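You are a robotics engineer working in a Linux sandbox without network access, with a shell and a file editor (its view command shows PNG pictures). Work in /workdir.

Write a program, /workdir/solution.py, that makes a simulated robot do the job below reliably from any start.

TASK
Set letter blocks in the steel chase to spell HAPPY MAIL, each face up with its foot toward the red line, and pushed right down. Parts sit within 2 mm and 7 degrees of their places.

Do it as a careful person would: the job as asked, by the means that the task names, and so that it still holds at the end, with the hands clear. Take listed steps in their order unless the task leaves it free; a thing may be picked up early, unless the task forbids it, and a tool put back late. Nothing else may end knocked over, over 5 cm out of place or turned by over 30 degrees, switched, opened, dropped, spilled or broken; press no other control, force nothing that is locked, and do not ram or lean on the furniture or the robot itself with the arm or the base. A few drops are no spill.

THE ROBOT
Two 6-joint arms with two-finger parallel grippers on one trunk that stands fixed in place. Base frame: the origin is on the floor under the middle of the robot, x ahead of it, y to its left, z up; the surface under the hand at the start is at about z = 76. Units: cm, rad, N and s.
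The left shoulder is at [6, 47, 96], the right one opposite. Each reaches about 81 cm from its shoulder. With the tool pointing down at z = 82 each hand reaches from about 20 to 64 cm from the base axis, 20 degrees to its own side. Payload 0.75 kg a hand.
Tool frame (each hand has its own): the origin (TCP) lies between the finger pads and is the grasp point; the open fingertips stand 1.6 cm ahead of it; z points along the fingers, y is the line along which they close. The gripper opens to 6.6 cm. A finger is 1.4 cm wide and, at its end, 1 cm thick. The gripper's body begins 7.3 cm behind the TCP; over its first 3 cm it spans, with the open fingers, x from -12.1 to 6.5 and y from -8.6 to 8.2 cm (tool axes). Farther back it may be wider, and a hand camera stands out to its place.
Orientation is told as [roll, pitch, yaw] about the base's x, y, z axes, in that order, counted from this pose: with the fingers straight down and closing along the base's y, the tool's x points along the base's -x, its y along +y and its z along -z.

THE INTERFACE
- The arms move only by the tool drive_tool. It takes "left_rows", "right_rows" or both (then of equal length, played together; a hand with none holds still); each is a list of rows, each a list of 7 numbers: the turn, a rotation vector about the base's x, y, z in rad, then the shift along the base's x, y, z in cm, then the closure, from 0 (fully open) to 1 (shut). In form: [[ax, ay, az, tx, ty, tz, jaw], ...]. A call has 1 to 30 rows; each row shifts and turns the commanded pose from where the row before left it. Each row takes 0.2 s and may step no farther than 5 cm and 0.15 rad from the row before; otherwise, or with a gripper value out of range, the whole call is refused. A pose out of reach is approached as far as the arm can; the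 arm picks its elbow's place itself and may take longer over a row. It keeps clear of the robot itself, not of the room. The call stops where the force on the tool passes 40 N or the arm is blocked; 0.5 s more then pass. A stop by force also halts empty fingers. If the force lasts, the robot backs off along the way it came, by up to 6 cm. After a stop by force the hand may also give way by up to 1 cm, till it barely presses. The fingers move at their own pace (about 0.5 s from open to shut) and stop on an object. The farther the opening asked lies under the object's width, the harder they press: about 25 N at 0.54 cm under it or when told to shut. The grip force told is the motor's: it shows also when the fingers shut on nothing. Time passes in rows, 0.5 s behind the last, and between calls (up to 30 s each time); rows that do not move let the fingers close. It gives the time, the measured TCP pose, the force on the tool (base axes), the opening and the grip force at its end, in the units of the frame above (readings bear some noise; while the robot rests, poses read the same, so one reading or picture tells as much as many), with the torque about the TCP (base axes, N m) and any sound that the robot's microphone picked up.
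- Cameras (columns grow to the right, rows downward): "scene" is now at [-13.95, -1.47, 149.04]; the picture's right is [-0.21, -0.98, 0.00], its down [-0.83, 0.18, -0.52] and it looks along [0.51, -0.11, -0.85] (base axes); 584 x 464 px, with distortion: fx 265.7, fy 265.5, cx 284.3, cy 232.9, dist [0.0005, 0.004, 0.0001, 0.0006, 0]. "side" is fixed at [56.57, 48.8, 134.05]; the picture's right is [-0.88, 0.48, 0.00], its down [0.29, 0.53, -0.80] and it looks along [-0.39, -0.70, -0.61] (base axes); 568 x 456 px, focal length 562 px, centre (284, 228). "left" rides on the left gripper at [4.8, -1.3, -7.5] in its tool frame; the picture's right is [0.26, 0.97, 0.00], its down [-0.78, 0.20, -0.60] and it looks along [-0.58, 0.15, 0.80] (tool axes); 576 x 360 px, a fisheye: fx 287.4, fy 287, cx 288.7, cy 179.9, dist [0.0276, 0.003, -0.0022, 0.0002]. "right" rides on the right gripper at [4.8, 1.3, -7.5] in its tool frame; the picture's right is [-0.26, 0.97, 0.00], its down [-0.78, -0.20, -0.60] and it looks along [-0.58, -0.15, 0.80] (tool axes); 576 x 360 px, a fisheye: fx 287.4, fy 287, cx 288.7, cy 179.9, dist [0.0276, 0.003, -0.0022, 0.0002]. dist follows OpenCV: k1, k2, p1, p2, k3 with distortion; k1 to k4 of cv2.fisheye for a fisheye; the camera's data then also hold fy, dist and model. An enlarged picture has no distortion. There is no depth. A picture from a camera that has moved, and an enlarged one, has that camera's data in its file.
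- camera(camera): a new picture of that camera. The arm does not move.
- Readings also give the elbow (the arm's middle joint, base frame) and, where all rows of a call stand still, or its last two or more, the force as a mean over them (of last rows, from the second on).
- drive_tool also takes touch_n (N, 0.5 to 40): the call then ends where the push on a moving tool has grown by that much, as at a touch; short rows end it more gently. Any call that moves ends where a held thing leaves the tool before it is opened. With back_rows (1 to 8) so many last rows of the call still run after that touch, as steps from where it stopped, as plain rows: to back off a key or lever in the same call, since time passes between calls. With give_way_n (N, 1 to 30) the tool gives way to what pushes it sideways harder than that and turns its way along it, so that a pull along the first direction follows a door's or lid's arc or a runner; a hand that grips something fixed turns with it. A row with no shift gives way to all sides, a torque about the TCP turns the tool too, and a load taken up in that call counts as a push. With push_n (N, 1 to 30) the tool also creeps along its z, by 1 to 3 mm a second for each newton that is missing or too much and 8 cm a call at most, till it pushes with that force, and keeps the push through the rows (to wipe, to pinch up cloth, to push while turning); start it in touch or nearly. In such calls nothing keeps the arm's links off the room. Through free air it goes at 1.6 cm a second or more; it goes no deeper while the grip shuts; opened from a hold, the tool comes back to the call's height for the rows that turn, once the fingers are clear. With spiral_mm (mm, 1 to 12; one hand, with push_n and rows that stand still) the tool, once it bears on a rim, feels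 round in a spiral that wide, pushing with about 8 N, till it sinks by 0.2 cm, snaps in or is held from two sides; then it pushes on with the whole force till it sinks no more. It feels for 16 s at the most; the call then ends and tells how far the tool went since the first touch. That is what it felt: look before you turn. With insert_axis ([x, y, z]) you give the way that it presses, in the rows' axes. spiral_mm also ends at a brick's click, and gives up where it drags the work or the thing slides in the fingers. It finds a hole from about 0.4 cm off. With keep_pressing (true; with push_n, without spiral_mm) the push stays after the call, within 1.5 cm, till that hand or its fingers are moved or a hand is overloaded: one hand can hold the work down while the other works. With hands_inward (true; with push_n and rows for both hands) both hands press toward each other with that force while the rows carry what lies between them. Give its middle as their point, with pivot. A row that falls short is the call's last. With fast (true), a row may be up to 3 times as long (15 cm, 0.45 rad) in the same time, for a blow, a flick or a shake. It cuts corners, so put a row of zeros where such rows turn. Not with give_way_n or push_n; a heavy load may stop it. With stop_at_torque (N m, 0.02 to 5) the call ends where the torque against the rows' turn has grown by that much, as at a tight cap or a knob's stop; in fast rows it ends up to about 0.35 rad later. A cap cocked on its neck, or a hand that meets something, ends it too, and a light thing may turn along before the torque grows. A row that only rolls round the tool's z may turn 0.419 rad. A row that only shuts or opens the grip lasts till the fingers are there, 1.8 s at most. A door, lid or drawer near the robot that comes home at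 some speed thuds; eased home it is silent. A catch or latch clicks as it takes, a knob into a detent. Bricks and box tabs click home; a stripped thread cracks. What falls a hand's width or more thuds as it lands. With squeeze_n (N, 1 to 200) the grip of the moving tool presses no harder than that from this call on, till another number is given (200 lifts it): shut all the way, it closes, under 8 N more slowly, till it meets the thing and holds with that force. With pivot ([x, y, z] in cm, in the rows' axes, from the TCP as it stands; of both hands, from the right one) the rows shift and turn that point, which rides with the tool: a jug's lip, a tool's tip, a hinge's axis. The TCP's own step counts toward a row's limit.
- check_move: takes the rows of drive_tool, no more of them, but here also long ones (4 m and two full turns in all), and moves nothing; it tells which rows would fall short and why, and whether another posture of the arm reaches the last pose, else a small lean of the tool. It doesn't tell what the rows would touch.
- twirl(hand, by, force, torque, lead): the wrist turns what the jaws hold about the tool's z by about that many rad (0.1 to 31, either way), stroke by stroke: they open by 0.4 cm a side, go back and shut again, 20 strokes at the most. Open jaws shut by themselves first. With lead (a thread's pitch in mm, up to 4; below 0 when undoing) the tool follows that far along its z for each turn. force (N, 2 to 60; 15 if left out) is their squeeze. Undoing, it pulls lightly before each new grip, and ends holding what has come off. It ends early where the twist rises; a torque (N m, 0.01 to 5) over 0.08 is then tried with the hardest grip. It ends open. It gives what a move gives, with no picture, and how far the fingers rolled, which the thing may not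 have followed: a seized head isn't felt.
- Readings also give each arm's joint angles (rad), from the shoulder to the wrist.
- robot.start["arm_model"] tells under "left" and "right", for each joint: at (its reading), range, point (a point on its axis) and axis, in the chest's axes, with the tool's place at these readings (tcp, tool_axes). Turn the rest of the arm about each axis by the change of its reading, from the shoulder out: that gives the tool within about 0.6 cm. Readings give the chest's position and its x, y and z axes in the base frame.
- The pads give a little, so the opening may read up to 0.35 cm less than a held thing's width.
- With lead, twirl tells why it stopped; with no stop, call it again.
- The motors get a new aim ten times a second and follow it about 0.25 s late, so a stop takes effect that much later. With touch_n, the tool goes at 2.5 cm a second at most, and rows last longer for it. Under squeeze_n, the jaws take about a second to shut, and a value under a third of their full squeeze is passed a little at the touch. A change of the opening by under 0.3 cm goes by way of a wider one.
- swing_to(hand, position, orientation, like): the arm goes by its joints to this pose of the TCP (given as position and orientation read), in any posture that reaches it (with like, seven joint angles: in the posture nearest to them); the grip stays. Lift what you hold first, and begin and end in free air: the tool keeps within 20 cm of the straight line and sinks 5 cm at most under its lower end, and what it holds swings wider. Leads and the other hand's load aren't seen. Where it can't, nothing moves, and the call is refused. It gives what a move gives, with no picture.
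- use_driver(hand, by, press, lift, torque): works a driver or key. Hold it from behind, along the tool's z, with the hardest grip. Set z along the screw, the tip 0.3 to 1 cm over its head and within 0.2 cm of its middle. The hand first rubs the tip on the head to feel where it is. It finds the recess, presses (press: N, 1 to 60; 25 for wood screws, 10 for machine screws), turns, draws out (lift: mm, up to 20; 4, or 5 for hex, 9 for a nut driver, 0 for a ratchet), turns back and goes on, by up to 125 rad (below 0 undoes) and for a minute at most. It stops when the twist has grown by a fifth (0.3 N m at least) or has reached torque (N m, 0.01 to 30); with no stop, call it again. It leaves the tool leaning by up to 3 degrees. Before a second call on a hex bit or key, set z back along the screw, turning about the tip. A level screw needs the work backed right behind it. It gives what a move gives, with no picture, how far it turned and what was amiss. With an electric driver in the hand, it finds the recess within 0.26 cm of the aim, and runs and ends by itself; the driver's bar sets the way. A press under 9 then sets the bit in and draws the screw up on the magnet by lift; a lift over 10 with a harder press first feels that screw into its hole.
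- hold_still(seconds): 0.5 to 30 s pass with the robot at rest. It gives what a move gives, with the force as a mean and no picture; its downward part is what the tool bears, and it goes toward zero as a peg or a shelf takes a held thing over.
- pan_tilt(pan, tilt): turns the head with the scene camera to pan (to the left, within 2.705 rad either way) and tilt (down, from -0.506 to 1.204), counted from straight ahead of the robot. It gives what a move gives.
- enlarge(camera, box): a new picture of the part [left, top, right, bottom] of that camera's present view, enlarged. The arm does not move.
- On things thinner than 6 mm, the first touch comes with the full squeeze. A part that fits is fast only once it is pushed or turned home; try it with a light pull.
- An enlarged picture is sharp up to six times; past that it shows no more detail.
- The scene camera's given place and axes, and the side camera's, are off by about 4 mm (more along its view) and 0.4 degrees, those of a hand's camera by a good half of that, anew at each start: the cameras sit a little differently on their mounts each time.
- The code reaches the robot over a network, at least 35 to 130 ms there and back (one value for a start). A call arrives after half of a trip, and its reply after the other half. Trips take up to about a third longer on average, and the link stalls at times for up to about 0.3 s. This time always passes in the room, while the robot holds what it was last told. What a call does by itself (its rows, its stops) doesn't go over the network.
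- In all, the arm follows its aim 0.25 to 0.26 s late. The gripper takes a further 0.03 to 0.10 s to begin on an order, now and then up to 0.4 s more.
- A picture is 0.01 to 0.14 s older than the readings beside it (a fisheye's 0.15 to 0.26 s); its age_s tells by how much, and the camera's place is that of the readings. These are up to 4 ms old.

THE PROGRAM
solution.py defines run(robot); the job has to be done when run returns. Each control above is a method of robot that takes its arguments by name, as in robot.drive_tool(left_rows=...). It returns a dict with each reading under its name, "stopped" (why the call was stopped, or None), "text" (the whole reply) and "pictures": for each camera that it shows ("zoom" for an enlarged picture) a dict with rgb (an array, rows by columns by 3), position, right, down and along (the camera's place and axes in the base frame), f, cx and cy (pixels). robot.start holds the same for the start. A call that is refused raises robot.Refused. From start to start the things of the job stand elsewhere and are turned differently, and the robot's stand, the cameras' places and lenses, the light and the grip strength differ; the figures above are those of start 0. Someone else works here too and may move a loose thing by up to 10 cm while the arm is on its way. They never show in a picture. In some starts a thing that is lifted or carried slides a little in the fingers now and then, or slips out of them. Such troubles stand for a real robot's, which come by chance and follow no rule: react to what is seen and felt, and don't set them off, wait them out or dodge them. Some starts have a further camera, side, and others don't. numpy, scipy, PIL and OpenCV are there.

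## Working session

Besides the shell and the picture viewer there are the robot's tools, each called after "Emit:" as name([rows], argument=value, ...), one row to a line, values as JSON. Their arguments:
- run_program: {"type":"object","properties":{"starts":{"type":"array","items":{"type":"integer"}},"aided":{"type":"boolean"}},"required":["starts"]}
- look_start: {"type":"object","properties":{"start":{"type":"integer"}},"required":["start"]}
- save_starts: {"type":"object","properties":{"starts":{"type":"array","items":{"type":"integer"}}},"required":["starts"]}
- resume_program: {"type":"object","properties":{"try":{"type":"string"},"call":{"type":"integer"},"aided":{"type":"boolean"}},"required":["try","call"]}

Start 0 reads:
time_s: 0.0
left_position: [33.68, 10.85, 102.41]
left_orientation: [0.009, 0.009, 0.0]
left_force: [-0.5, 0.1, -0.5]
left_moment: [-0.01, 0.01, -0.01]
left_opening: 6.59
left_gripper_force: 0.1
left_joint angles: [0.916, 0.347, 0.0, 1.218, 0.002, 1.59, 0.915]
left_elbow: [15.56, 34.21, 122.17]
right_position: [38.0, -17.39, 99.29]
right_orientation: [-0.009, 0.009, 0.002]
right_force: [0.5, 0.5, -0.1]
right_moment: [-0.02, 0.05, 0.03]
right_opening: 6.59
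right_gripper_force: 0.1
right_joint angles: [0.747, 0.284, 0.0, 1.417, 0.0, 1.456, 0.744]
right_elbow: [16.24, -37.52, 123.16]
chest position: [-0.01, -0.0, 96.01]
chest axes: [[1.0, 0.0, 0.0], [0.0, 1.0, 0.0], [0.0, 0.0, 1.0]]
head pan, tilt: [-0.215, 1.019]
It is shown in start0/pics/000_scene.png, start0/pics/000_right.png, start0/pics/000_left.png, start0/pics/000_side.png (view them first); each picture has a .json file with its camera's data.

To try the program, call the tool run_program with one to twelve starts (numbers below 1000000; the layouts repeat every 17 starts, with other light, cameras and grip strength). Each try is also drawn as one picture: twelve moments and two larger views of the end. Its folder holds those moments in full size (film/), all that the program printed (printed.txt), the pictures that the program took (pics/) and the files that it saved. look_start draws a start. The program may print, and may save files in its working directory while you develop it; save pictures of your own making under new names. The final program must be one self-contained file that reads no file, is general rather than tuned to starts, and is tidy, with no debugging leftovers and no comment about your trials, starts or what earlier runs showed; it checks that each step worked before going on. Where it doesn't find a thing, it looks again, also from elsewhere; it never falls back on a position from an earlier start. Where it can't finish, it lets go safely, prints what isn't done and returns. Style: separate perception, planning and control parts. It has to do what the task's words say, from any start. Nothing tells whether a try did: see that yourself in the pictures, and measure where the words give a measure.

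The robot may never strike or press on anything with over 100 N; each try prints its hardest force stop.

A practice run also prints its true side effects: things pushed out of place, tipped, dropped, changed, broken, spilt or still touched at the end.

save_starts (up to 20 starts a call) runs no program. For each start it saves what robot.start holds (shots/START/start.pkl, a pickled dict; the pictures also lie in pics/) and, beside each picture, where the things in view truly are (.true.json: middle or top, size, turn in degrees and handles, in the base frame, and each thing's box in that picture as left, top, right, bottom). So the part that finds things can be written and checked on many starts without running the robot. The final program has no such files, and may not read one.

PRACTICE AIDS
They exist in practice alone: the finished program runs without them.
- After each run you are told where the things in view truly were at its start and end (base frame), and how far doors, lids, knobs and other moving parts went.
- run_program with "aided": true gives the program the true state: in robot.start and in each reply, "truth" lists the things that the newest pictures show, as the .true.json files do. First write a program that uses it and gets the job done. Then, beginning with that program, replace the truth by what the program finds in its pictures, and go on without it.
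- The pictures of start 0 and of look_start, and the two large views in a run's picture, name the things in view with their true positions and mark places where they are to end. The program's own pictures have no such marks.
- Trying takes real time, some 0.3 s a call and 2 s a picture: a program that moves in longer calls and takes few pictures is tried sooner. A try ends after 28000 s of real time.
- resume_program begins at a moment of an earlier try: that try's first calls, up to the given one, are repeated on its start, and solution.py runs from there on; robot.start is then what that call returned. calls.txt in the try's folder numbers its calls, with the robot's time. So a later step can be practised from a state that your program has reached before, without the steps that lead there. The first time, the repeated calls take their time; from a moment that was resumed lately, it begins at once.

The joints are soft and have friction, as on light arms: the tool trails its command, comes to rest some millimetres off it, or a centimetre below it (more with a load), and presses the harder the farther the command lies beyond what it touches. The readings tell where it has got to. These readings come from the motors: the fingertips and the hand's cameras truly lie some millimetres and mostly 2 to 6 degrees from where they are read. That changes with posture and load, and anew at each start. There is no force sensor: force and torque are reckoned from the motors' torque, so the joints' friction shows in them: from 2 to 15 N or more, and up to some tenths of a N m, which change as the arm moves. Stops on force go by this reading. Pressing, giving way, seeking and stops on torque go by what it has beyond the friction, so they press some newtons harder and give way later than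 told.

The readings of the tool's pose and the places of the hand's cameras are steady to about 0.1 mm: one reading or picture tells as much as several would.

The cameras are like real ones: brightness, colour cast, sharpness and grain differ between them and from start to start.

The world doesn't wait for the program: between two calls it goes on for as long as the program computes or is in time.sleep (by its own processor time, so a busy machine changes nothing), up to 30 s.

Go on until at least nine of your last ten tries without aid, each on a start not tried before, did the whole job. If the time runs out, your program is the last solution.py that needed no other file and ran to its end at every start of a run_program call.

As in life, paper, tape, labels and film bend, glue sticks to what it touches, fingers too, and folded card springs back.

```bash
cd /workdir; ls -laR . | head -60; nproc; free -g; python3 -c "import cv2, numpy, scipy; print(cv2.__version__, numpy.__version__, scipy.__version__)"; for f in start0/pics/*.json; do echo $f; cat $f; echo; done
```

```text
.:
total 16
drwxr-xr-x  4 agent agent 4096 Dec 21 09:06 .
drwxr-xr-x 22 root  root  4096 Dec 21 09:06 ..
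drwxr-xr-x  2 agent agent 4096 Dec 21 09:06 pics
drwxr-xr-x  3 agent agent 4096 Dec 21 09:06 start0

./pics:
total 8
drwxr-xr-x 2 agent agent 4096 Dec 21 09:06 .
drwxr-xr-x 4 agent agent 4096 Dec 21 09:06 ..

./start0:
total 12
drwxr-xr-x 3 agent agent 4096 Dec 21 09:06 .
drwxr-xr-x 4 agent agent 4096 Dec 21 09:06 ..
drwxr-xr-x 2 agent agent 4096 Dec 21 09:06 pics

./start0/pics:
total 1316
drwxr-xr-x 2 agent agent   4096 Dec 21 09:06 .
drwxr-xr-x 3 agent agent   4096 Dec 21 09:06 ..
-rw-r--r-- 1 agent agent    267 Jan  1  1970 000_left.json
-rw-r--r-- 1 agent agent 287137 Jan  1  1970 000_left.png
-rw-r--r-- 1 agent agent    273 Jan  1  1970 000_right.json
-rw-r--r-- 1 agent agent 307028 Jan  1  1970 000_right.png
-rw-r--r-- 1 agent agent    274 Jan  1  1970 000_scene.json
-rw-r--r-- 1 agent agent 344838 Jan  1  1970 000_scene.png
-rw-r--r-- 1 agent agent    193 Jan  1  1970 000_side.json
-rw-r--r-- 1 agent agent 373861 Jan  1  1970 000_side.png
2
               total        used        free      shared  buff/cache   available
Mem:               3           0           3           0           0           3
Swap:              0           0           0
4.12.0 2.3.5 1.16.1
start0/pics/000_left.json
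{"position": [29.02, 9.57, 109.88], "right": [-0.2554, 0.9667, 0.0108], "down": [0.7815, 0.2, 0.5909], "along": [0.5691, 0.1594, -0.8066], "f": 287.4, "cx": 288.7, "cy": 179.9, "fy": 287.0, "dist": [0.0276, 0.003, -0.0022, 0.0002], "model": "fisheye", "age_s": 0.221}
start0/pics/000_right.json
{"position": [33.32, -16.17, 106.81], "right": [0.2532, 0.9674, -0.0121], "down": [0.782, -0.1974, 0.5911], "along": [0.5694, -0.1591, -0.8065], "f": 287.4, "cx": 288.7, "cy": 179.9, "fy": 287.0, "dist": [0.0276, 0.003, -0.0022, 0.0002], "model": "fisheye", "age_s": 0.231}
start0/pics/000_scene.json
{"position": [-13.95, -1.47, 149.04], "right": [-0.2127, -0.9771, 0.0], "down": [-0.8321, 0.1811, -0.5242], "along": [0.5122, -0.1115, -0.8516], "f": 265.7, "cx": 284.3, "cy": 232.9, "fy": 265.5, "dist": [0.0005, 0.004, 0.0001, 0.0006, 0], "model": "radial", "age_s": 0.027}
start0/pics/000_side.json
{"position": [56.57, 48.8, 134.05], "right": [-0.8752, 0.4837, 0.0], "down": [0.2928, 0.5298, -0.796], "along": [-0.385, -0.6967, -0.6053], "f": 561.7, "cx": 284.0, "cy": 228.0, "age_s": 0.101}
```

View /workdir/start0/pics/000_scene.png

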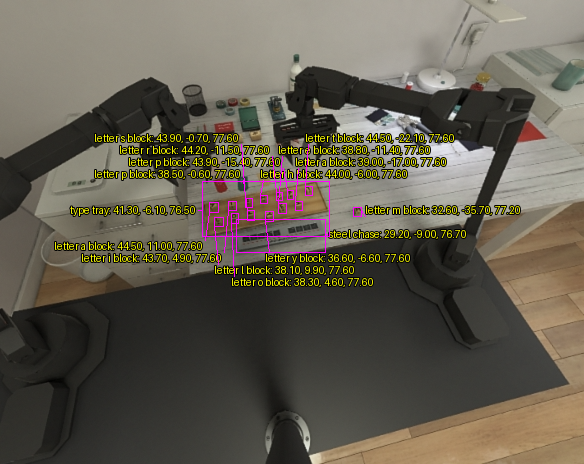

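View /workdir/start0/pics/000_right.png

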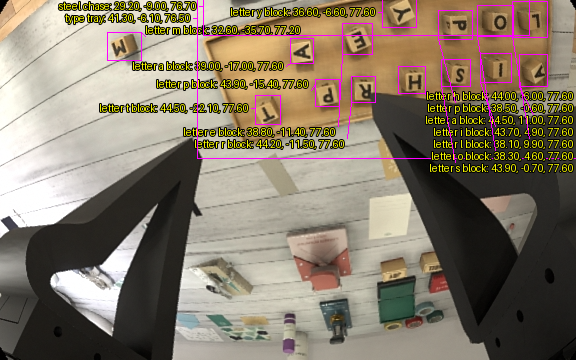

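View /workdir/start0/pics/000_left.png

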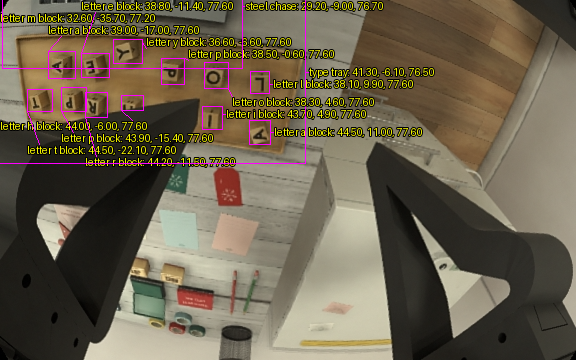

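View /workdir/start0/pics/000_side.png

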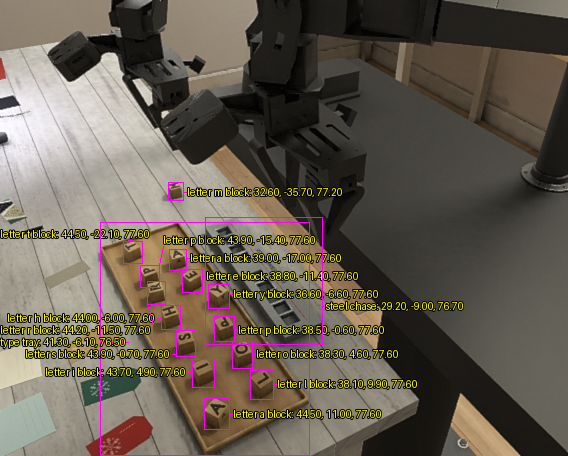

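Emit:
save_starts(starts=[0,1,2,3,4,5,6,7,8,9,10,11,12,13,14,15,16])

```text
shots/0: start.pkl, pics/000_scene.true.json, pics/000_right.true.json, pics/000_left.true.json, pics/000_side.true.json
shots/1: start.pkl, pics/000_scene.true.json, pics/000_right.true.json, pics/000_left.true.json, pics/000_side.true.json
shots/2: start.pkl, pics/000_scene.true.json, pics/000_right.true.json, pics/000_left.true.json, pics/000_side.true.json
shots/3: start.pkl, pics/000_scene.true.json, pics/000_right.true.json, pics/000_left.true.json, pics/000_side.true.json
shots/4: start.pkl, pics/000_scene.true.json, pics/000_right.true.json, pics/000_left.true.json, pics/000_side.true.json
shots/5: start.pkl, pics/000_scene.true.json, pics/000_right.true.json, pics/000_left.true.json, pics/000_side.true.json
shots/6: start.pkl, pics/000_scene.true.json, pics/000_right.true.json, pics/000_left.true.json, pics/000_side.true.json
shots/7: start.pkl, pics/000_scene.true.json, pics/000_right.true.json, pics/000_left.true.json, pics/000_side.true.json
shots/8: start.pkl, pics/000_scene.true.json, pics/000_right.true.json, pics/000_left.true.json, pics/000_side.true.json
shots/9: start.pkl, pics/000_scene.true.json, pics/000_right.true.json, pics/000_left.true.json, pics/000_side.true.json
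shots/10: start.pkl, pics/000_scene.true.json, pics/000_right.true.json, pics/000_left.true.json, pics/000_side.true.json
shots/11: start.pkl, pics/000_scene.true.json, pics/000_right.true.json, pics/000_left.true.json, pics/000_side.true.json
shots/12: start.pkl, pics/000_scene.true.json, pics/000_right.true.json, pics/000_left.true.json, pics/000_side.true.json
shots/13: start.pkl, pics/000_scene.true.json, pics/000_right.true.json, pics/000_left.true.json, pics/000_side.true.json
shots/14: start.pkl, pics/000_scene.true.json, pics/000_right.true.json, pics/000_left.true.json, pics/000_side.true.json
shots/15: start.pkl, pics/000_scene.true.json, pics/000_right.true.json, pics/000_left.true.json, pics/000_side.true.json
shots/16: start.pkl, pics/000_scene.true.json, pics/000_right.true.json, pics/000_left.true.json, pics/000_side.true.json
```

```bash
cd /workdir; ls shots/0 shots/0/pics; cat shots/0/pics/000_scene.true.json; python3 -c "
import pickle
s=pickle.load(open('shots/0/start.pkl','rb'))
for k,v in s.items():
    if k=='pictures':
        for c,p in v.items(): print(c,{a:(b if a!='rgb' else b.shape) for a,b in p.items()})
    else: print(k,repr(v))
"
```

```text
shots/0:
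pics
start.pkl

shots/0/pics:
000_left.json
000_left.png
000_left.true.json
000_right.json
000_right.png
000_right.true.json
000_scene.json
000_scene.png
000_scene.true.json
000_side.json
000_side.png
000_side.true.json
{"time_s": 0.0, "things": [{"name": "letter h block", "centre": [44.0, -6.0, 77.6], "size": [2.0, 2.0, 2.3], "yaw": -94.0, "tilt": 0, "foot_top_z": [76.4, 78.7], "box": [260, 195, 267, 203]}, {"name": "letter a block", "centre": [39.0, -17.0, 77.6], "size": [2.0, 2.0, 2.3], "yaw": 175.0, "tilt": 0, "foot_top_z": [76.4, 78.7], "box": [295, 201, 302, 210]}, {"name": "letter p block", "centre": [38.5, -0.6, 77.6], "size": [2.0, 2.0, 2.3], "yaw": -1.0, "tilt": 0, "foot_top_z": [76.4, 78.7], "box": [247, 210, 254, 220]}, {"name": "letter p block", "centre": [43.9, -15.4, 77.6], "size": [2.0, 2.0, 2.3], "yaw": -89.0, "tilt": 0, "foot_top_z": [76.4, 78.7], "box": [287, 190, 293, 199]}, {"name": "letter y block", "centre": [36.6, -6.6, 77.6], "size": [2.0, 2.0, 2.3], "yaw": -162.0, "tilt": 0, "foot_top_z": [76.4, 78.7], "box": [265, 211, 273, 221]}, {"name": "letter m block", "centre": [32.6, -35.7, 77.2], "size": [2.0, 2.0, 2.3], "yaw": -93.0, "tilt": 0, "foot_top_z": [76.0, 78.3], "box": [353, 207, 361, 216]}, {"name": "letter a block", "centre": [44.5, 11.0, 77.6], "size": [2.0, 2.0, 2.3], "yaw": -151.0, "tilt": 0, "foot_top_z": [76.4, 78.7], "box": [209, 202, 218, 212]}, {"name": "letter i block", "centre": [43.7, 4.9, 77.6], "size": [2.0, 2.0, 2.3], "yaw": -88.0, "tilt": 0, "foot_top_z": [76.4, 78.7], "box": [228, 201, 236, 210]}, {"name": "letter l block", "centre": [38.1, 9.9, 77.6], "size": [2.0, 2.0, 2.3], "yaw": -81.0, "tilt": 0, "foot_top_z": [76.4, 78.7], "box": [214, 217, 223, 226]}, {"name": "letter e block", "centre": [38.8, -11.4, 77.6], "size": [2.0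, 2.0, 2.3], "yaw": -76.0, "tilt": 0, "foot_top_z": [76.4, 78.7], "box": [278, 203, 286, 213]}, {"name": "letter t block", "centre": [44.5, -22.1, 77.6], "size": [2.0, 2.0, 2.3], "yaw": -79.0, "tilt": 0, "foot_top_z": [76.4, 78.7], "box": [305, 186, 312, 195]}, {"name": "letter r block", "centre": [44.2, -11.5, 77.6], "size": [2.0, 2.0, 2.3], "yaw": -99.0, "tilt": 0, "foot_top_z": [76.4, 78.7], "box": [276, 192, 282, 200]}, {"name": "steel chase", "centre": [29.2, -9.0, 76.7], "size": [27.5, 5.8, 1.4], "yaw": -90.0, "tilt": 0, "foot_top_z": [76.0, 77.4], "box": [236, 219, 325, 252]}, {"name": "type tray", "centre": [41.3, -6.1, 76.5], "size": [41.0, 13.5, 1.1], "yaw": -88.0, "tilt": 0, "foot_top_z": [76.0, 77.1], "box": [202, 181, 329, 236]}, {"name": "letter o block", "centre": [38.3, 4.6, 77.6], "size": [2.0, 2.0, 2.3], "yaw": -93.0, "tilt": 0, "foot_top_z": [76.4, 78.7], "box": [231, 213, 238, 223]}, {"name": "letter s block", "centre": [43.9, -0.7, 77.6], "size": [2.0, 2.0, 2.3], "yaw": -99.0, "tilt": 0, "foot_top_z": [76.4, 78.7], "box": [245, 198, 252, 207]}]}stopped None
text 'time_s: 0.0\nleft_position: [33.68, 10.85, 102.41]\nleft_orientation: [0.009, 0.009, 0.0]\nleft_force: [-0.5, 0.1, -0.5]\nleft_moment: [-0.01, 0.01, -0.01]\nleft_opening: 6.59\nleft_gripper_force: 0.1\nleft_joint angles: [0.916, 0.347, 0.0, 1.218, 0.002, 1.59, 0.915]\nleft_elbow: [15.56, 34.21, 122.17]\nright_position: [38.0, -17.39, 99.29]\nright_orientation: [-0.009, 0.009, 0.002]\nright_force: [0.5, 0.5, -0.1]\nright_moment: [-0.02, 0.05, 0.03]\nright_opening: 6.59\nright_gripper_force: 0.1\nright_joint angles: [0.747, 0.284, 0.0, 1.417, 0.0, 1.456, 0.744]\nright_elbow: [16.24, -37.52, 123.16]\nchest position: [-0.01, -0.0, 96.01]\nchest axes: [[1.0, 0.0, 0.0], [0.0, 1.0, 0.0], [0.0, 0.0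, 1.0]]\nhead pan, tilt: [-0.215, 1.019]'
time_s 0.0
left_position [33.68, 10.85, 102.41]
left_orientation [0.009, 0.009, 0.0]
left_force [-0.5, 0.1, -0.5]
left_moment [-0.01, 0.01, -0.01]
left_opening 6.59
left_gripper_force 0.1
left_joint angles [0.916, 0.347, 0.0, 1.218, 0.002, 1.59, 0.915]
left_elbow [15.56, 34.21, 122.17]
right_position [38.0, -17.39, 99.29]
right_orientation [-0.009, 0.009, 0.002]
right_force [0.5, 0.5, -0.1]
right_moment [-0.02, 0.05, 0.03]
right_opening 6.59
right_gripper_force 0.1
right_joint angles [0.747, 0.284, 0.0, 1.417, 0.0, 1.456, 0.744]
right_elbow [16.24, -37.52, 123.16]
chest position [-0.01, -0.0, 96.01]
chest axes [[1.0, 0.0, 0.0], [0.0, 1.0, 0.0], [0.0, 0.0, 1.0]]
head pan, tilt [-0.215, 1.019]
scene {'position': array([-13.95,  -1.47, 149.04]), 'right': array([-0.2127, -0.9771,  0.    ]), 'down': array([-0.8321,  0.1811, -0.5242]), 'along': array([ 0.5122, -0.1115, -0.8516]), 'f': 265.7, 'cx': 284.3, 'cy': 232.9, 'fy': 265.5, 'dist': array([0.0005, 0.004 , 0.0001, 0.0006, 0.    ]), 'model': 'radial', 'age_s': 0.027, 'rgb': (464, 584, 3)}
right {'position': array([ 33.32, -16.17, 106.81]), 'right': array([ 0.2532,  0.9674, -0.0121]), 'down': array([ 0.782 , -0.1974,  0.5911]), 'along': array([ 0.5694, -0.1591, -0.8065]), 'f': 287.4, 'cx': 288.7, 'cy': 179.9, 'fy': 287.0, 'dist': array([ 0.0276,  0.003 , -0.0022,  0.0002]), 'model': 'fisheye', 'age_s': 0.231, 'rgb': (360, 576, 3)}
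left {'position': array([ 29.02,   9.57, 109.88]), 'right': array([-0.2554,  0.9667,  0.0108]), 'down': array([0.7815, 0.2   , 0.5909]), 'along': array([ 0.5691,  0.1594, -0.8066]), 'f': 287.4, 'cx': 288.7, 'cy': 179.9, 'fy': 287.0, 'dist': array([ 0.0276,  0.003 , -0.0022,  0.0002]), 'model': 'fisheye', 'age_s': 0.221, 'rgb': (360, 576, 3)}
side {'position': array([ 56.57,  48.8 , 134.05]), 'right': array([-0.8752,  0.4837,  0.    ]), 'down': array([ 0.2928,  0.5298, -0.796 ]), 'along': array([-0.385 , -0.6967, -0.6053]), 'f': 561.7, 'cx': 284.0, 'cy': 228.0, 'age_s': 0.101, 'rgb': (456, 568, 3)}
arm_model {'left': {'at': [0.91612, 0.34645, 0.0, 1.21841, 0.00227, 1.58982, 0.91455], 'range': [[-3.05433, 3.05433], [-1.81514, 1.22173], [0.0, 0.0], [0.03491, 3.10669], [-3.05433, 3.05433], [-1.8326, 2.19911], [-3.05433, 3.05433]], 'point': [[6.0, 47.0, -4.8], [6.0, 47.0, 0.0], [6.0, 47.0, 0.0], [15.61, 34.47, 26.19], [27.79, 18.61, 26.31], [33.88, 10.68, 26.37], [33.78, 10.77, 15.89]], 'axis': [[0.0, 0.0, -1.0], [0.7933, 0.6089, 0.0], [0.0, 0.0, 0.0], [0.7933, 0.6089, 0.0], [-0.6089, 0.7933, -0.0058], [0.7933, 0.6089, -0.0022], [0.0098, -0.0091, 0.9999]], 'slides': [False, False, False, False, False, False, False], 'tcp': [33.69, 10.86, 6.4], 'tool_axes': [[-1.0, 0.0008, 0.009], [0.0009, 1.0, 0.0091], [-0.009, 0.0091, -0.9999]]}, 'right': {'at': [0.74665, 0.28397, 0.0, 1.41651, -0.00017, 1.45491, 0.74334], 'range': [[-3.05433, 3.05433], [-1.81514, 1.22173], [0.0, 0.0], [0.03491, 3.10669], [-3.05433, 3.05433], [-1.8326, 2.19911], [-3.05433, 3.05433]], 'point': [[6.0, -47.0, -4.81], [6.0, -47.0, 0.0], [6.0, -47.0, 0.0], [16.36, -37.41, 27.13], [30.92, -23.94, 24.54], [38.2, -17.21, 23.25], [38.1, -17.31, 12.78]], 'axis': [[0.0, 0.0, 1.0], [-0.6792, 0.734, 0.0], [0.0, 0.0, 0.0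], [-0.6792, 0.734, 0.0], [0.7278, 0.6735, -0.1293], [-0.6792, 0.734, -0.0002], [-0.0099, -0.0095, -0.9999]], 'slides': [False, False, False, False, False, False, False], 'tcp': [38.01, -17.4, 3.28], 'tool_axes': [[-1.0, -0.0025, 0.0091], [-0.0025, 1.0, -0.0095], [-0.0091, -0.0095, -0.9999]]}}
```

Emit:
look_start(start=1)

```text
time_s: 0.0
left_position: [31.8, 15.61, 106.22]
left_orientation: [0.009, 0.009, -0.002]
left_force: [0.1, 0.4, 0.0]
left_moment: [-0.01, 0.0, 0.0]
left_opening: 6.6
left_gripper_force: 0.0
left_joint angles: [0.883, 0.169, 0.0, 1.347, 0.0, 1.639, 0.881]
left_elbow: [12.62, 38.52, 124.6]
right_position: [27.4, -9.55, 105.53]
right_orientation: [-0.01, 0.006, 0.002]
right_force: [0.3, -0.6, 0.0]
right_moment: [0.02, -0.03, 0.02]
right_opening: 6.59
right_gripper_force: 0.1
right_joint angles: [1.051, 0.26, 0.0, 1.243, 0.0, 1.651, 1.049]
right_elbow: [12.69, -35.18, 123.41]
chest position: [0.01, 0.01, 96.0]
chest axes: [[1.0, -0.0002, 0.0], [0.0002, 1.0, 0.0], [0.0, 0.0, 1.0]]
head pan, tilt: [-0.286, 0.848]
pictures: runs/002_start1/pics/000_scene.png, runs/002_start1/pics/000_right.png, runs/002_start1/pics/000_left.png, runs/002_start1/pics/000_side.png
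```

```bash
cd /workdir; cat > summ.py <<'E'
import json,glob,pickle
for s in range(17):
    st=pickle.load(open(f'shots/{s}/start.pkl','rb'))
    th={}
    for f in glob.glob(f'shots/{s}/pics/*.true.json'):
        for t in json.load(open(f))['things']:
            th[(t['name'],tuple(t['centre']))]=t
    print('START',s,list(st['pictures']),st['left_position'],st['right_position'],st['head pan, tilt'],st['pictures']['scene']['position'], st['arm_model']['left']['point'][1], st['chest position'])
    for k in sorted(th):
        t=th[k]
        if 'letter' not in t['name']: print('   ',t['name'],t['centre'],t['size'],t['yaw'],t['foot_top_z'])
    print('   ',' '.join(f"{t['name'].split()[1].upper()}({t['centre'][0]},{t['centre'][1]},{t['centre'][2]},{t['yaw']:.0f}{',T%d'%t['tilt'] if t['tilt'] else ''})" for k,t in sorted(th.items()) if 'letter' in t['name']), {tuple(t['size']) for t in th.values() if 'letter' in t['name']})
E
python3 summ.py
```

```text
START 0 ['scene', 'right', 'left', 'side'] [33.68, 10.85, 102.41] [38.0, -17.39, 99.29] [-0.215, 1.019] [-13.95  -1.47 149.04] [6.0, 47.0, 0.0] [-0.01, -0.0, 96.01]
    steel chase [29.2, -9.0, 76.7] [27.5, 5.8, 1.4] -90.0 [76.0, 77.4]
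    type tray [41.3, -6.1, 76.5] [41.0, 13.5, 1.1] -88.0 [76.0, 77.1]
    A(39.0,-17.0,77.6,175) A(44.5,11.0,77.6,-151) E(38.8,-11.4,77.6,-76) H(44.0,-6.0,77.6,-94) I(43.7,4.9,77.6,-88) L(38.1,9.9,77.6,-81) M(32.6,-35.7,77.2,-93) O(38.3,4.6,77.6,-93) P(38.5,-0.6,77.6,-1) P(43.9,-15.4,77.6,-89) R(44.2,-11.5,77.6,-99) S(43.9,-0.7,77.6,-99) T(44.5,-22.1,77.6,-79) Y(36.6,-6.6,77.6,-162) {(2.0, 2.0, 2.3)}
START 1 ['scene', 'right', 'left', 'side'] [31.8, 15.61, 106.22] [27.4, -9.55, 105.53] [-0.286, 0.848] [-13.11  -2.23 150.32] [6.0, 47.0, 0.0] [0.01, 0.01, 96.0]
    steel chase [34.2, -4.0, 76.7] [27.5, 5.8, 1.4] -90.0 [76.0, 77.4]
    type tray [46.6, -4.0, 76.5] [41.0, 13.5, 1.1] -90.0 [76.0, 77.1]
    A(43.9,-14.9,77.6,174) A(51.5,14.7,77.6,-72) E(43.9,-9.2,77.6,-78) H(49.3,-4.0,77.6,-95) I(49.3,6.8,77.6,-90) L(43.9,12.1,77.6,-83) M(30.9,-21.4,77.2,-29) O(43.9,6.8,77.6,-95) P(43.9,1.6,77.6,-3) P(49.3,-14.9,77.6,99) R(49.3,-9.6,77.6,-100) S(49.3,1.3,77.6,-101) T(49.3,-20.1,77.6,-81) Y(43.9,-4.0,77.6,-101) {(2.0, 2.0, 2.3)}
START 2 ['scene', 'right', 'left', 'side'] [35.51, 22.09, 107.64] [32.29, -14.53, 102.84] [-0.314, 0.709] [-12.57  -2.64 151.46] [6.0, 47.0, 0.0] [-0.01, 0.01, 96.01]
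    steel chase [34.2, -4.0, 76.7] [27.5, 5.8, 1.4] -90.0 [76.0, 77.4]
    type tray [46.6, -4.0, 76.5] [41.0, 13.5, 1.1] -90.0 [76.0, 77.1]
    A(43.9,-14.9,77.6,174) A(48.1,13.7,77.6,38) E(43.9,-9.2,77.6,-78) H(49.3,-4.0,77.6,-95) I(51.2,7.0,77.6,-113) L(41.8,14.7,77.6,-9) M(32.0,-23.7,77.2,-22) O(43.9,6.8,77.6,-95) P(43.3,0.2,77.6,12) P(49.3,-14.9,77.6,99) R(49.3,-9.6,77.6,-100) S(49.3,1.3,77.6,-101) T(49.3,-20.1,77.6,-81) Y(43.9,-4.0,77.6,-101) {(2.0, 2.0, 2.3)}
START 3 ['scene', 'right', 'left', 'side'] [36.79, 19.8, 101.72] [33.39, -11.82, 103.84] [-0.307, 0.801] [-12.93  -2.46 150.68] [6.0, 47.0, 0.0] [0.01, 0.0, 96.01]
    steel chase [34.2, -4.0, 76.7] [27.5, 5.8, 1.4] -90.0 [76.0, 77.4]
    type tray [46.6, -4.0, 76.5] [41.0, 13.5, 1.1] -90.0 [76.0, 77.1]
    A(42.9,-17.9,77.6,132) A(49.3,12.0,77.6,-82) E(43.9,-9.2,77.6,-78) H(49.3,-4.0,77.6,-95) I(48.3,7.9,77.6,-136) L(43.9,12.1,77.6,-83) M(31.5,-23.1,77.2,-128) O(43.9,6.8,77.6,-95) P(43.9,1.6,77.6,-3) P(48.4,-15.0,77.6,-37) R(49.3,-9.6,77.6,-100) S(49.3,1.3,77.6,-101) T(49.3,-20.1,77.6,-81) Y(43.9,-4.0,77.6,-101) {(2.0, 2.0, 2.3)}
START 4 ['scene', 'right', 'left', 'side'] [32.69, 13.56, 104.06] [26.36, -12.06, 108.16] [-0.389, 0.969] [-14.01  -2.74 149.41] [6.0, 47.0, 0.0] [0.0, 0.01, 95.99]
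    gift tag [55.0, 8.0, 76.0] [7.0, 3.8, 0.0] 12.0 [76.0, 76.0]
    steel chase [29.2, -9.0, 76.7] [27.5, 5.8, 1.4] -90.0 [76.0, 77.4]
    type tray [41.6, -9.0, 76.5] [41.0, 13.5, 1.1] -90.0 [76.0, 77.1]
    A(38.9,-19.9,77.6,174) A(42.6,8.8,77.6,145) E(38.9,-14.2,77.6,-78) H(42.8,-9.5,77.6,45) I(43.7,0.6,77.6,-24) L(37.2,9.6,77.6,-13) M(30.8,-36.9,77.2,-158) O(38.9,1.8,77.6,-95) P(38.9,-3.4,77.6,-3) P(44.3,-19.9,77.6,99) R(44.3,-14.6,77.6,-100) S(44.3,-3.7,77.6,-101) Y(38.9,-9.0,77.6,-101) {(2.0, 2.0, 2.3)}
START 5 ['scene', 'right', 'left', 'side'] [30.36, 18.29, 107.97] [35.25, -3.47, 102.09] [-0.218, 0.808] [-12.78  -1.75 150.64] [6.0, 47.0, 0.0] [0.0, 0.02, 96.01]
    steel chase [34.2, 1.0, 76.7] [27.5, 5.8, 1.4] -90.0 [76.0, 77.4]
    type tray [46.2, 4.0, 76.5] [41.0, 13.5, 1.1] -89.0 [76.0, 77.1]
    A(43.7,-6.9,77.6,175) A(47.5,22.5,77.6,-117) E(43.6,-1.2,77.6,-77) H(48.1,3.6,77.6,-10) I(48.6,14.9,77.6,-89) L(43.1,20.0,77.6,-81) M(42.4,-13.7,77.6,54) O(43.2,14.8,77.6,-94) P(43.4,9.5,77.6,-2) P(49.1,-6.8,77.6,100) R(49.0,-1.5,77.6,-99) S(48.8,9.4,77.6,-99) T(49.2,-12.0,77.6,-79) Y(43.5,4.0,77.6,-100) {(2.0, 2.0, 2.3)}
START 6 ['scene', 'right', 'left', 'side'] [27.68, 8.71, 108.53] [37.59, -18.4, 100.94] [-0.246, 0.949] [-13.58  -1.79 149.53] [6.0, 47.0, 0.0] [-0.01, 0.01, 95.99]
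    card scrap [54.5, -23.5, 76.0] [2.7, 6.6, 0.0] -76.0 [76.0, 76.0]
    steel chase [29.2, -9.0, 76.7] [27.5, 5.8, 1.4] -90.0 [76.0, 77.4]
    type tray [41.8, -8.9, 76.5] [41.0, 13.5, 1.1] -90.0 [76.0, 77.1]
    A(39.1,-19.8,77.6,174) A(46.8,5.2,77.6,170) E(39.1,-14.1,77.6,-78) H(43.5,-10.7,77.6,31) I(47.1,1.5,77.6,-180) L(39.1,9.6,77.6,-131) M(33.7,-31.8,77.2,98) P(39.0,-1.9,77.6,-3) P(44.5,-19.8,77.6,99) R(44.5,-14.5,77.6,-100) S(44.5,-3.6,77.6,-100) T(44.5,-25.0,77.6,-80) Y(39.1,-8.9,77.6,-101) {(2.0, 2.0, 2.3)}
START 7 ['scene', 'right', 'left', 'side'] [31.95, 15.28, 101.78] [34.21, -8.9, 97.13] [0.054, 1.04] [-13.94   0.37 148.89] [6.0, 47.0, 0.0] [-0.0, 0.01, 96.02]
    steel chase [34.2, -4.0, 76.7] [27.5, 5.8, 1.4] -90.0 [76.0, 77.4]
    type tray [46.6, -4.0, 76.5] [41.0, 13.5, 1.1] -90.0 [76.0, 77.1]
    A(43.9,-14.9,77.6,174) A(51.3,14.3,77.6,-62) E(43.9,-9.2,77.6,-78) H(49.3,-4.0,77.6,-95) I(49.3,6.8,77.6,-90) L(43.3,13.5,77.6,39) M(33.7,-21.9,77.2,-68) O(43.9,6.8,77.6,-95) P(42.1,0.1,77.6,-148) P(49.3,-14.9,77.6,99) R(49.3,-9.6,77.6,-100) S(49.3,1.3,77.6,-101) T(49.3,-20.1,77.6,-81) Y(45.4,-4.9,77.6,91) {(2.0, 2.0, 2.3)}
START 8 ['scene', 'right', 'left', 'side'] [32.69, 26.1, 105.65] [34.56, -7.41, 103.0] [0.206, 1.056] [-14.18   1.37 148.79] [6.0, 47.0, 0.0] [0.0, 0.02, 95.99]
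    steel chase [29.2, 1.0, 76.7] [27.5, 5.8, 1.4] -90.0 [76.0, 77.4]
    type tray [41.6, 1.0, 76.5] [41.0, 13.5, 1.1] -90.0 [76.0, 77.1]
    A(38.9,-9.9,77.6,174) A(45.5,15.0,77.6,-106) E(38.9,-4.2,77.6,-78) H(44.3,1.0,77.6,-95) I(44.4,10.2,77.6,-27) L(37.6,18.5,77.6,-126) M(29.5,-27.8,77.2,106) O(38.9,11.8,77.6,-95) P(37.0,6.6,77.6,82) P(44.3,-9.9,77.6,99) R(44.3,-4.6,77.6,-100) S(44.3,6.3,77.6,-101) T(44.3,-15.1,77.6,-81) Y(37.9,2.0,77.6,78) {(2.0, 2.0, 2.3)}
START 9 ['scene', 'right', 'left', 'side'] [36.88, 19.78, 102.17] [28.28, -6.66, 105.95] [0.089, 0.991] [-13.65   0.64 149.23] [6.0, 47.0, 0.0] [-0.01, -0.01, 96.01]
    gift tag [60.0, 13.0, 76.0] [7.0, 3.8, 0.0] 12.0 [76.0, 76.0]
    steel chase [34.2, -4.0, 76.7] [27.5, 5.8, 1.4] -90.0 [76.0, 77.4]
    type tray [46.0, -3.7, 76.5] [41.0, 13.5, 1.1] -90.0 [76.0, 77.1]
    A(42.0,-15.2,77.6,59) A(49.4,14.3,77.6,137) E(43.3,-8.9,77.6,-78) H(48.7,-3.7,77.6,-96) I(47.2,7.9,77.6,-157) L(45.2,14.8,77.6,-156) M(42.1,-21.2,77.6,45) O(43.3,7.1,77.6,-95) P(43.3,1.9,77.6,-3) P(48.7,-14.6,77.6,99) R(48.7,-9.3,77.6,-101) S(48.7,1.6,77.6,-101) Y(43.3,-3.7,77.6,-101) {(2.0, 2.0, 2.3)}
START 10 ['scene', 'right', 'left', 'side'] [36.86, 19.87, 102.07] [34.11, -9.39, 101.71] [0.11, 1.094] [-14.32   0.7  148.55] [6.0, 47.0, 0.0] [-0.01, -0.0, 95.98]
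    steel chase [34.2, -4.0, 76.7] [27.5, 5.8, 1.4] -90.0 [76.0, 77.4]
    type tray [46.6, -4.0, 76.5] [41.0, 13.5, 1.1] -90.0 [76.0, 77.1]
    A(41.7,-16.0,77.6,-21) A(47.5,10.3,77.6,-18) E(43.9,-9.2,77.6,-78) H(49.3,-4.0,77.6,-95) I(49.3,6.8,77.6,-90) L(42.4,12.6,77.6,155) M(36.5,-22.0,77.2,96) O(43.9,6.8,77.6,-95) P(43.9,1.6,77.6,-3) P(49.3,-14.9,77.6,99) R(49.3,-9.6,77.6,-100) S(49.3,1.3,77.6,-101) T(49.3,-20.1,77.6,-81) Y(44.3,-2.3,77.6,74) {(2.0, 2.0, 2.3)}
START 11 ['scene', 'right', 'left', 'side'] [36.17, 20.92, 100.99] [34.08, -9.37, 97.18] [-0.058, 0.843] [-12.78  -0.45 150.35] [6.0, 47.0, 0.0] [0.0, 0.0, 96.0]
    steel chase [29.2, 1.0, 76.7] [27.5, 5.8, 1.4] -90.0 [76.0, 77.4]
    type tray [41.3, 0.5, 76.5] [41.0, 13.5, 1.1] -90.0 [76.0, 77.1]
    A(38.5,-10.3,77.6,173) A(44.1,16.6,77.6,-82) E(38.6,-4.7,77.6,-78) H(44.0,0.5,77.6,-96) I(45.0,11.7,77.6,84) L(37.1,15.9,77.6,122) M(31.1,-22.5,77.2,127) O(38.7,11.4,77.6,-96) P(38.7,6.1,77.6,-3) P(43.9,-10.3,77.6,98) R(44.0,-5.0,77.6,-101) S(44.0,5.9,77.6,-101) T(43.9,-15.6,77.6,-81) Y(39.8,1.7,77.6,-73) {(2.0, 2.0, 2.3)}
START 12 ['scene', 'right', 'left', 'side'] [37.97, 24.2, 102.41] [32.97, -13.0, 104.53] [-0.199, 0.857] [-13.    -1.55 150.24] [6.0, 47.0, 0.0] [0.0, -0.0, 95.99]
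    steel chase [34.2, -4.0, 76.7] [27.5, 5.8, 1.4] -90.0 [76.0, 77.4]
    type tray [46.4, -3.0, 76.5] [41.0, 13.5, 1.1] -89.0 [76.0, 77.1]
    A(44.6,-12.1,77.6,-17) A(49.0,13.1,77.6,-81) E(43.8,-8.2,77.6,-77) H(49.1,-3.0,77.6,-95) I(49.0,7.9,77.6,-90) L(41.2,13.0,77.6,-100) M(40.6,-30.3,77.2,-90) O(43.6,7.8,77.6,-95) P(43.7,2.6,77.6,-2) P(49.2,-13.8,77.6,99) R(49.2,-8.5,77.6,-100) S(49.1,2.4,77.6,-100) T(49.3,-19.0,77.6,-80) Y(43.7,-3.0,77.6,-100) {(2.0, 2.0, 2.3)}
START 13 ['scene', 'right', 'left', 'side'] [37.45, 18.59, 99.6] [30.97, -17.26, 105.35] [0.164, 0.988] [-13.69   1.17 149.26] [6.0, 47.0, 0.0] [-0.01, -0.02, 96.0]
    gift tag [55.0, 8.0, 76.0] [7.0, 3.8, 0.0] 12.0 [76.0, 76.0]
    steel chase [29.2, -9.0, 76.7] [27.5, 5.8, 1.4] -90.0 [76.0, 77.4]
    A(38.4,-18.3,77.6,175) A(43.3,8.7,77.6,-81) E(38.3,-12.7,77.6,-77) H(43.6,-7.4,77.6,-94) I(43.4,3.5,77.6,-89) L(36.1,9.4,77.6,149) M(30.6,-30.1,77.2,-88) O(38.0,3.3,77.6,-94) P(38.3,-0.5,77.6,-6) P(43.8,-18.2,77.6,100) R(43.7,-12.9,77.6,-99) S(43.5,-2.0,77.6,-99) T(43.9,-23.5,77.6,-79) Y(38.2,-7.4,77.6,-100) {(2.0, 2.0, 2.3)}
START 14 ['scene', 'right', 'left', 'side'] [31.94, 15.27, 101.88] [37.63, -18.21, 100.43] [-0.098, 1.033] [-13.92  -0.66 148.94] [6.0, 47.0, 0.0] [0.01, -0.0, 95.99]
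    steel chase [29.2, -9.0, 76.7] [27.5, 5.8, 1.4] -90.0 [76.0, 77.4]
    type tray [41.6, -9.0, 76.5] [41.0, 13.5, 1.1] -90.0 [76.0, 77.1]
    A(38.9,-19.9,77.6,174) A(44.3,7.0,77.6,-82) E(38.9,-14.2,77.6,-78) H(43.8,-7.5,77.6,-150) I(44.3,1.8,77.6,-90) L(38.6,9.4,77.6,102) M(27.8,-27.8,77.2,-143) O(38.9,1.8,77.6,-95) P(38.9,-3.4,77.6,-3) P(42.9,-18.2,77.6,-169) R(44.3,-14.6,77.6,-100) S(44.3,-3.7,77.6,-101) T(44.3,-25.1,77.6,-81) Y(38.9,-9.0,77.6,-101) {(2.0, 2.0, 2.3)}
START 15 ['scene', 'right', 'left', 'side'] [33.1, 12.61, 104.51] [31.66, -16.01, 104.84] [-0.459, 1.101] [-15.    -2.81 148.5 ] [6.0, 47.0, 0.0] [-0.0, -0.0, 95.99]
    steel chase [29.2, -9.0, 76.7] [27.5, 5.8, 1.4] -90.0 [76.0, 77.4]
    type tray [41.6, -9.0, 76.5] [41.0, 13.5, 1.1] -90.0 [76.0, 77.1]
    A(38.9,-19.9,77.6,174) A(46.6,7.7,77.6,-111) E(38.9,-14.2,77.6,-78) H(42.9,-10.8,77.6,78) I(45.2,2.2,77.6,19) L(37.3,8.8,77.6,33) M(30.4,-28.8,77.2,-102) O(38.9,1.8,77.6,-95) P(36.6,-2.2,77.6,-85) P(44.3,-19.9,77.6,99) R(44.3,-14.6,77.6,-100) S(44.3,-3.7,77.6,-101) T(44.3,-25.1,77.6,-81) Y(38.9,-9.0,77.6,-101) {(2.0, 2.0, 2.3)}
START 16 ['scene', 'right', 'left', 'side'] [33.94, 10.04, 99.21] [40.19, -23.04, 100.69] [0.0, 0.792] [-1.2510e+01  1.0000e-02  1.5076e+02] [6.0, 47.0, 0.0] [-0.01, -0.01, 96.01]
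    card scrap [54.5, -23.5, 76.0] [2.7, 6.6, 0.0] -76.0 [76.0, 76.0]
    type tray [41.6, -9.0, 76.5] [41.0, 13.5, 1.1] -90.0 [76.0, 77.1]
    A(36.7,-17.7,77.6,-92) A(46.5,8.1,77.6,-58) E(38.9,-14.2,77.6,-78) H(46.6,-8.1,77.6,-88) I(44.3,1.8,77.6,-90) L(36.9,6.2,77.6,-111) M(26.1,-33.9,77.2,77) O(38.9,1.8,77.6,-95) P(38.9,-3.4,77.6,-3) P(42.0,-21.3,77.6,133) R(44.3,-14.6,77.6,-100) S(44.3,-3.7,77.6,-101) T(44.3,-25.1,77.6,-81) Y(37.1,-8.6,77.6,-159) {(2.0, 2.0, 2.3)}
```

```bash
cd /workdir; python3 -c "
from PIL import Image
import glob
ims=[Image.open(f'shots/{s}/pics/000_scene.png').convert('RGB') for s in range(17)]
print([i.size for i in ims])
for k in range(2):
  W=Image.new('RGB',(584*3,464*3))
  for j,i in enumerate(ims[k*9:k*9+9]): W.paste(i,((j%3)*584,(j//3)*464))
  W.save(f'pics/scenes{k}.png')
"
```

```text
[(584, 464), (584, 464), (584, 464), (584, 464), (584, 464), (584, 464), (584, 464), (584, 464), (584, 464), (584, 464), (584, 464), (584, 464), (584, 464), (584, 464), (584, 464), (584, 464), (584, 464)]
```

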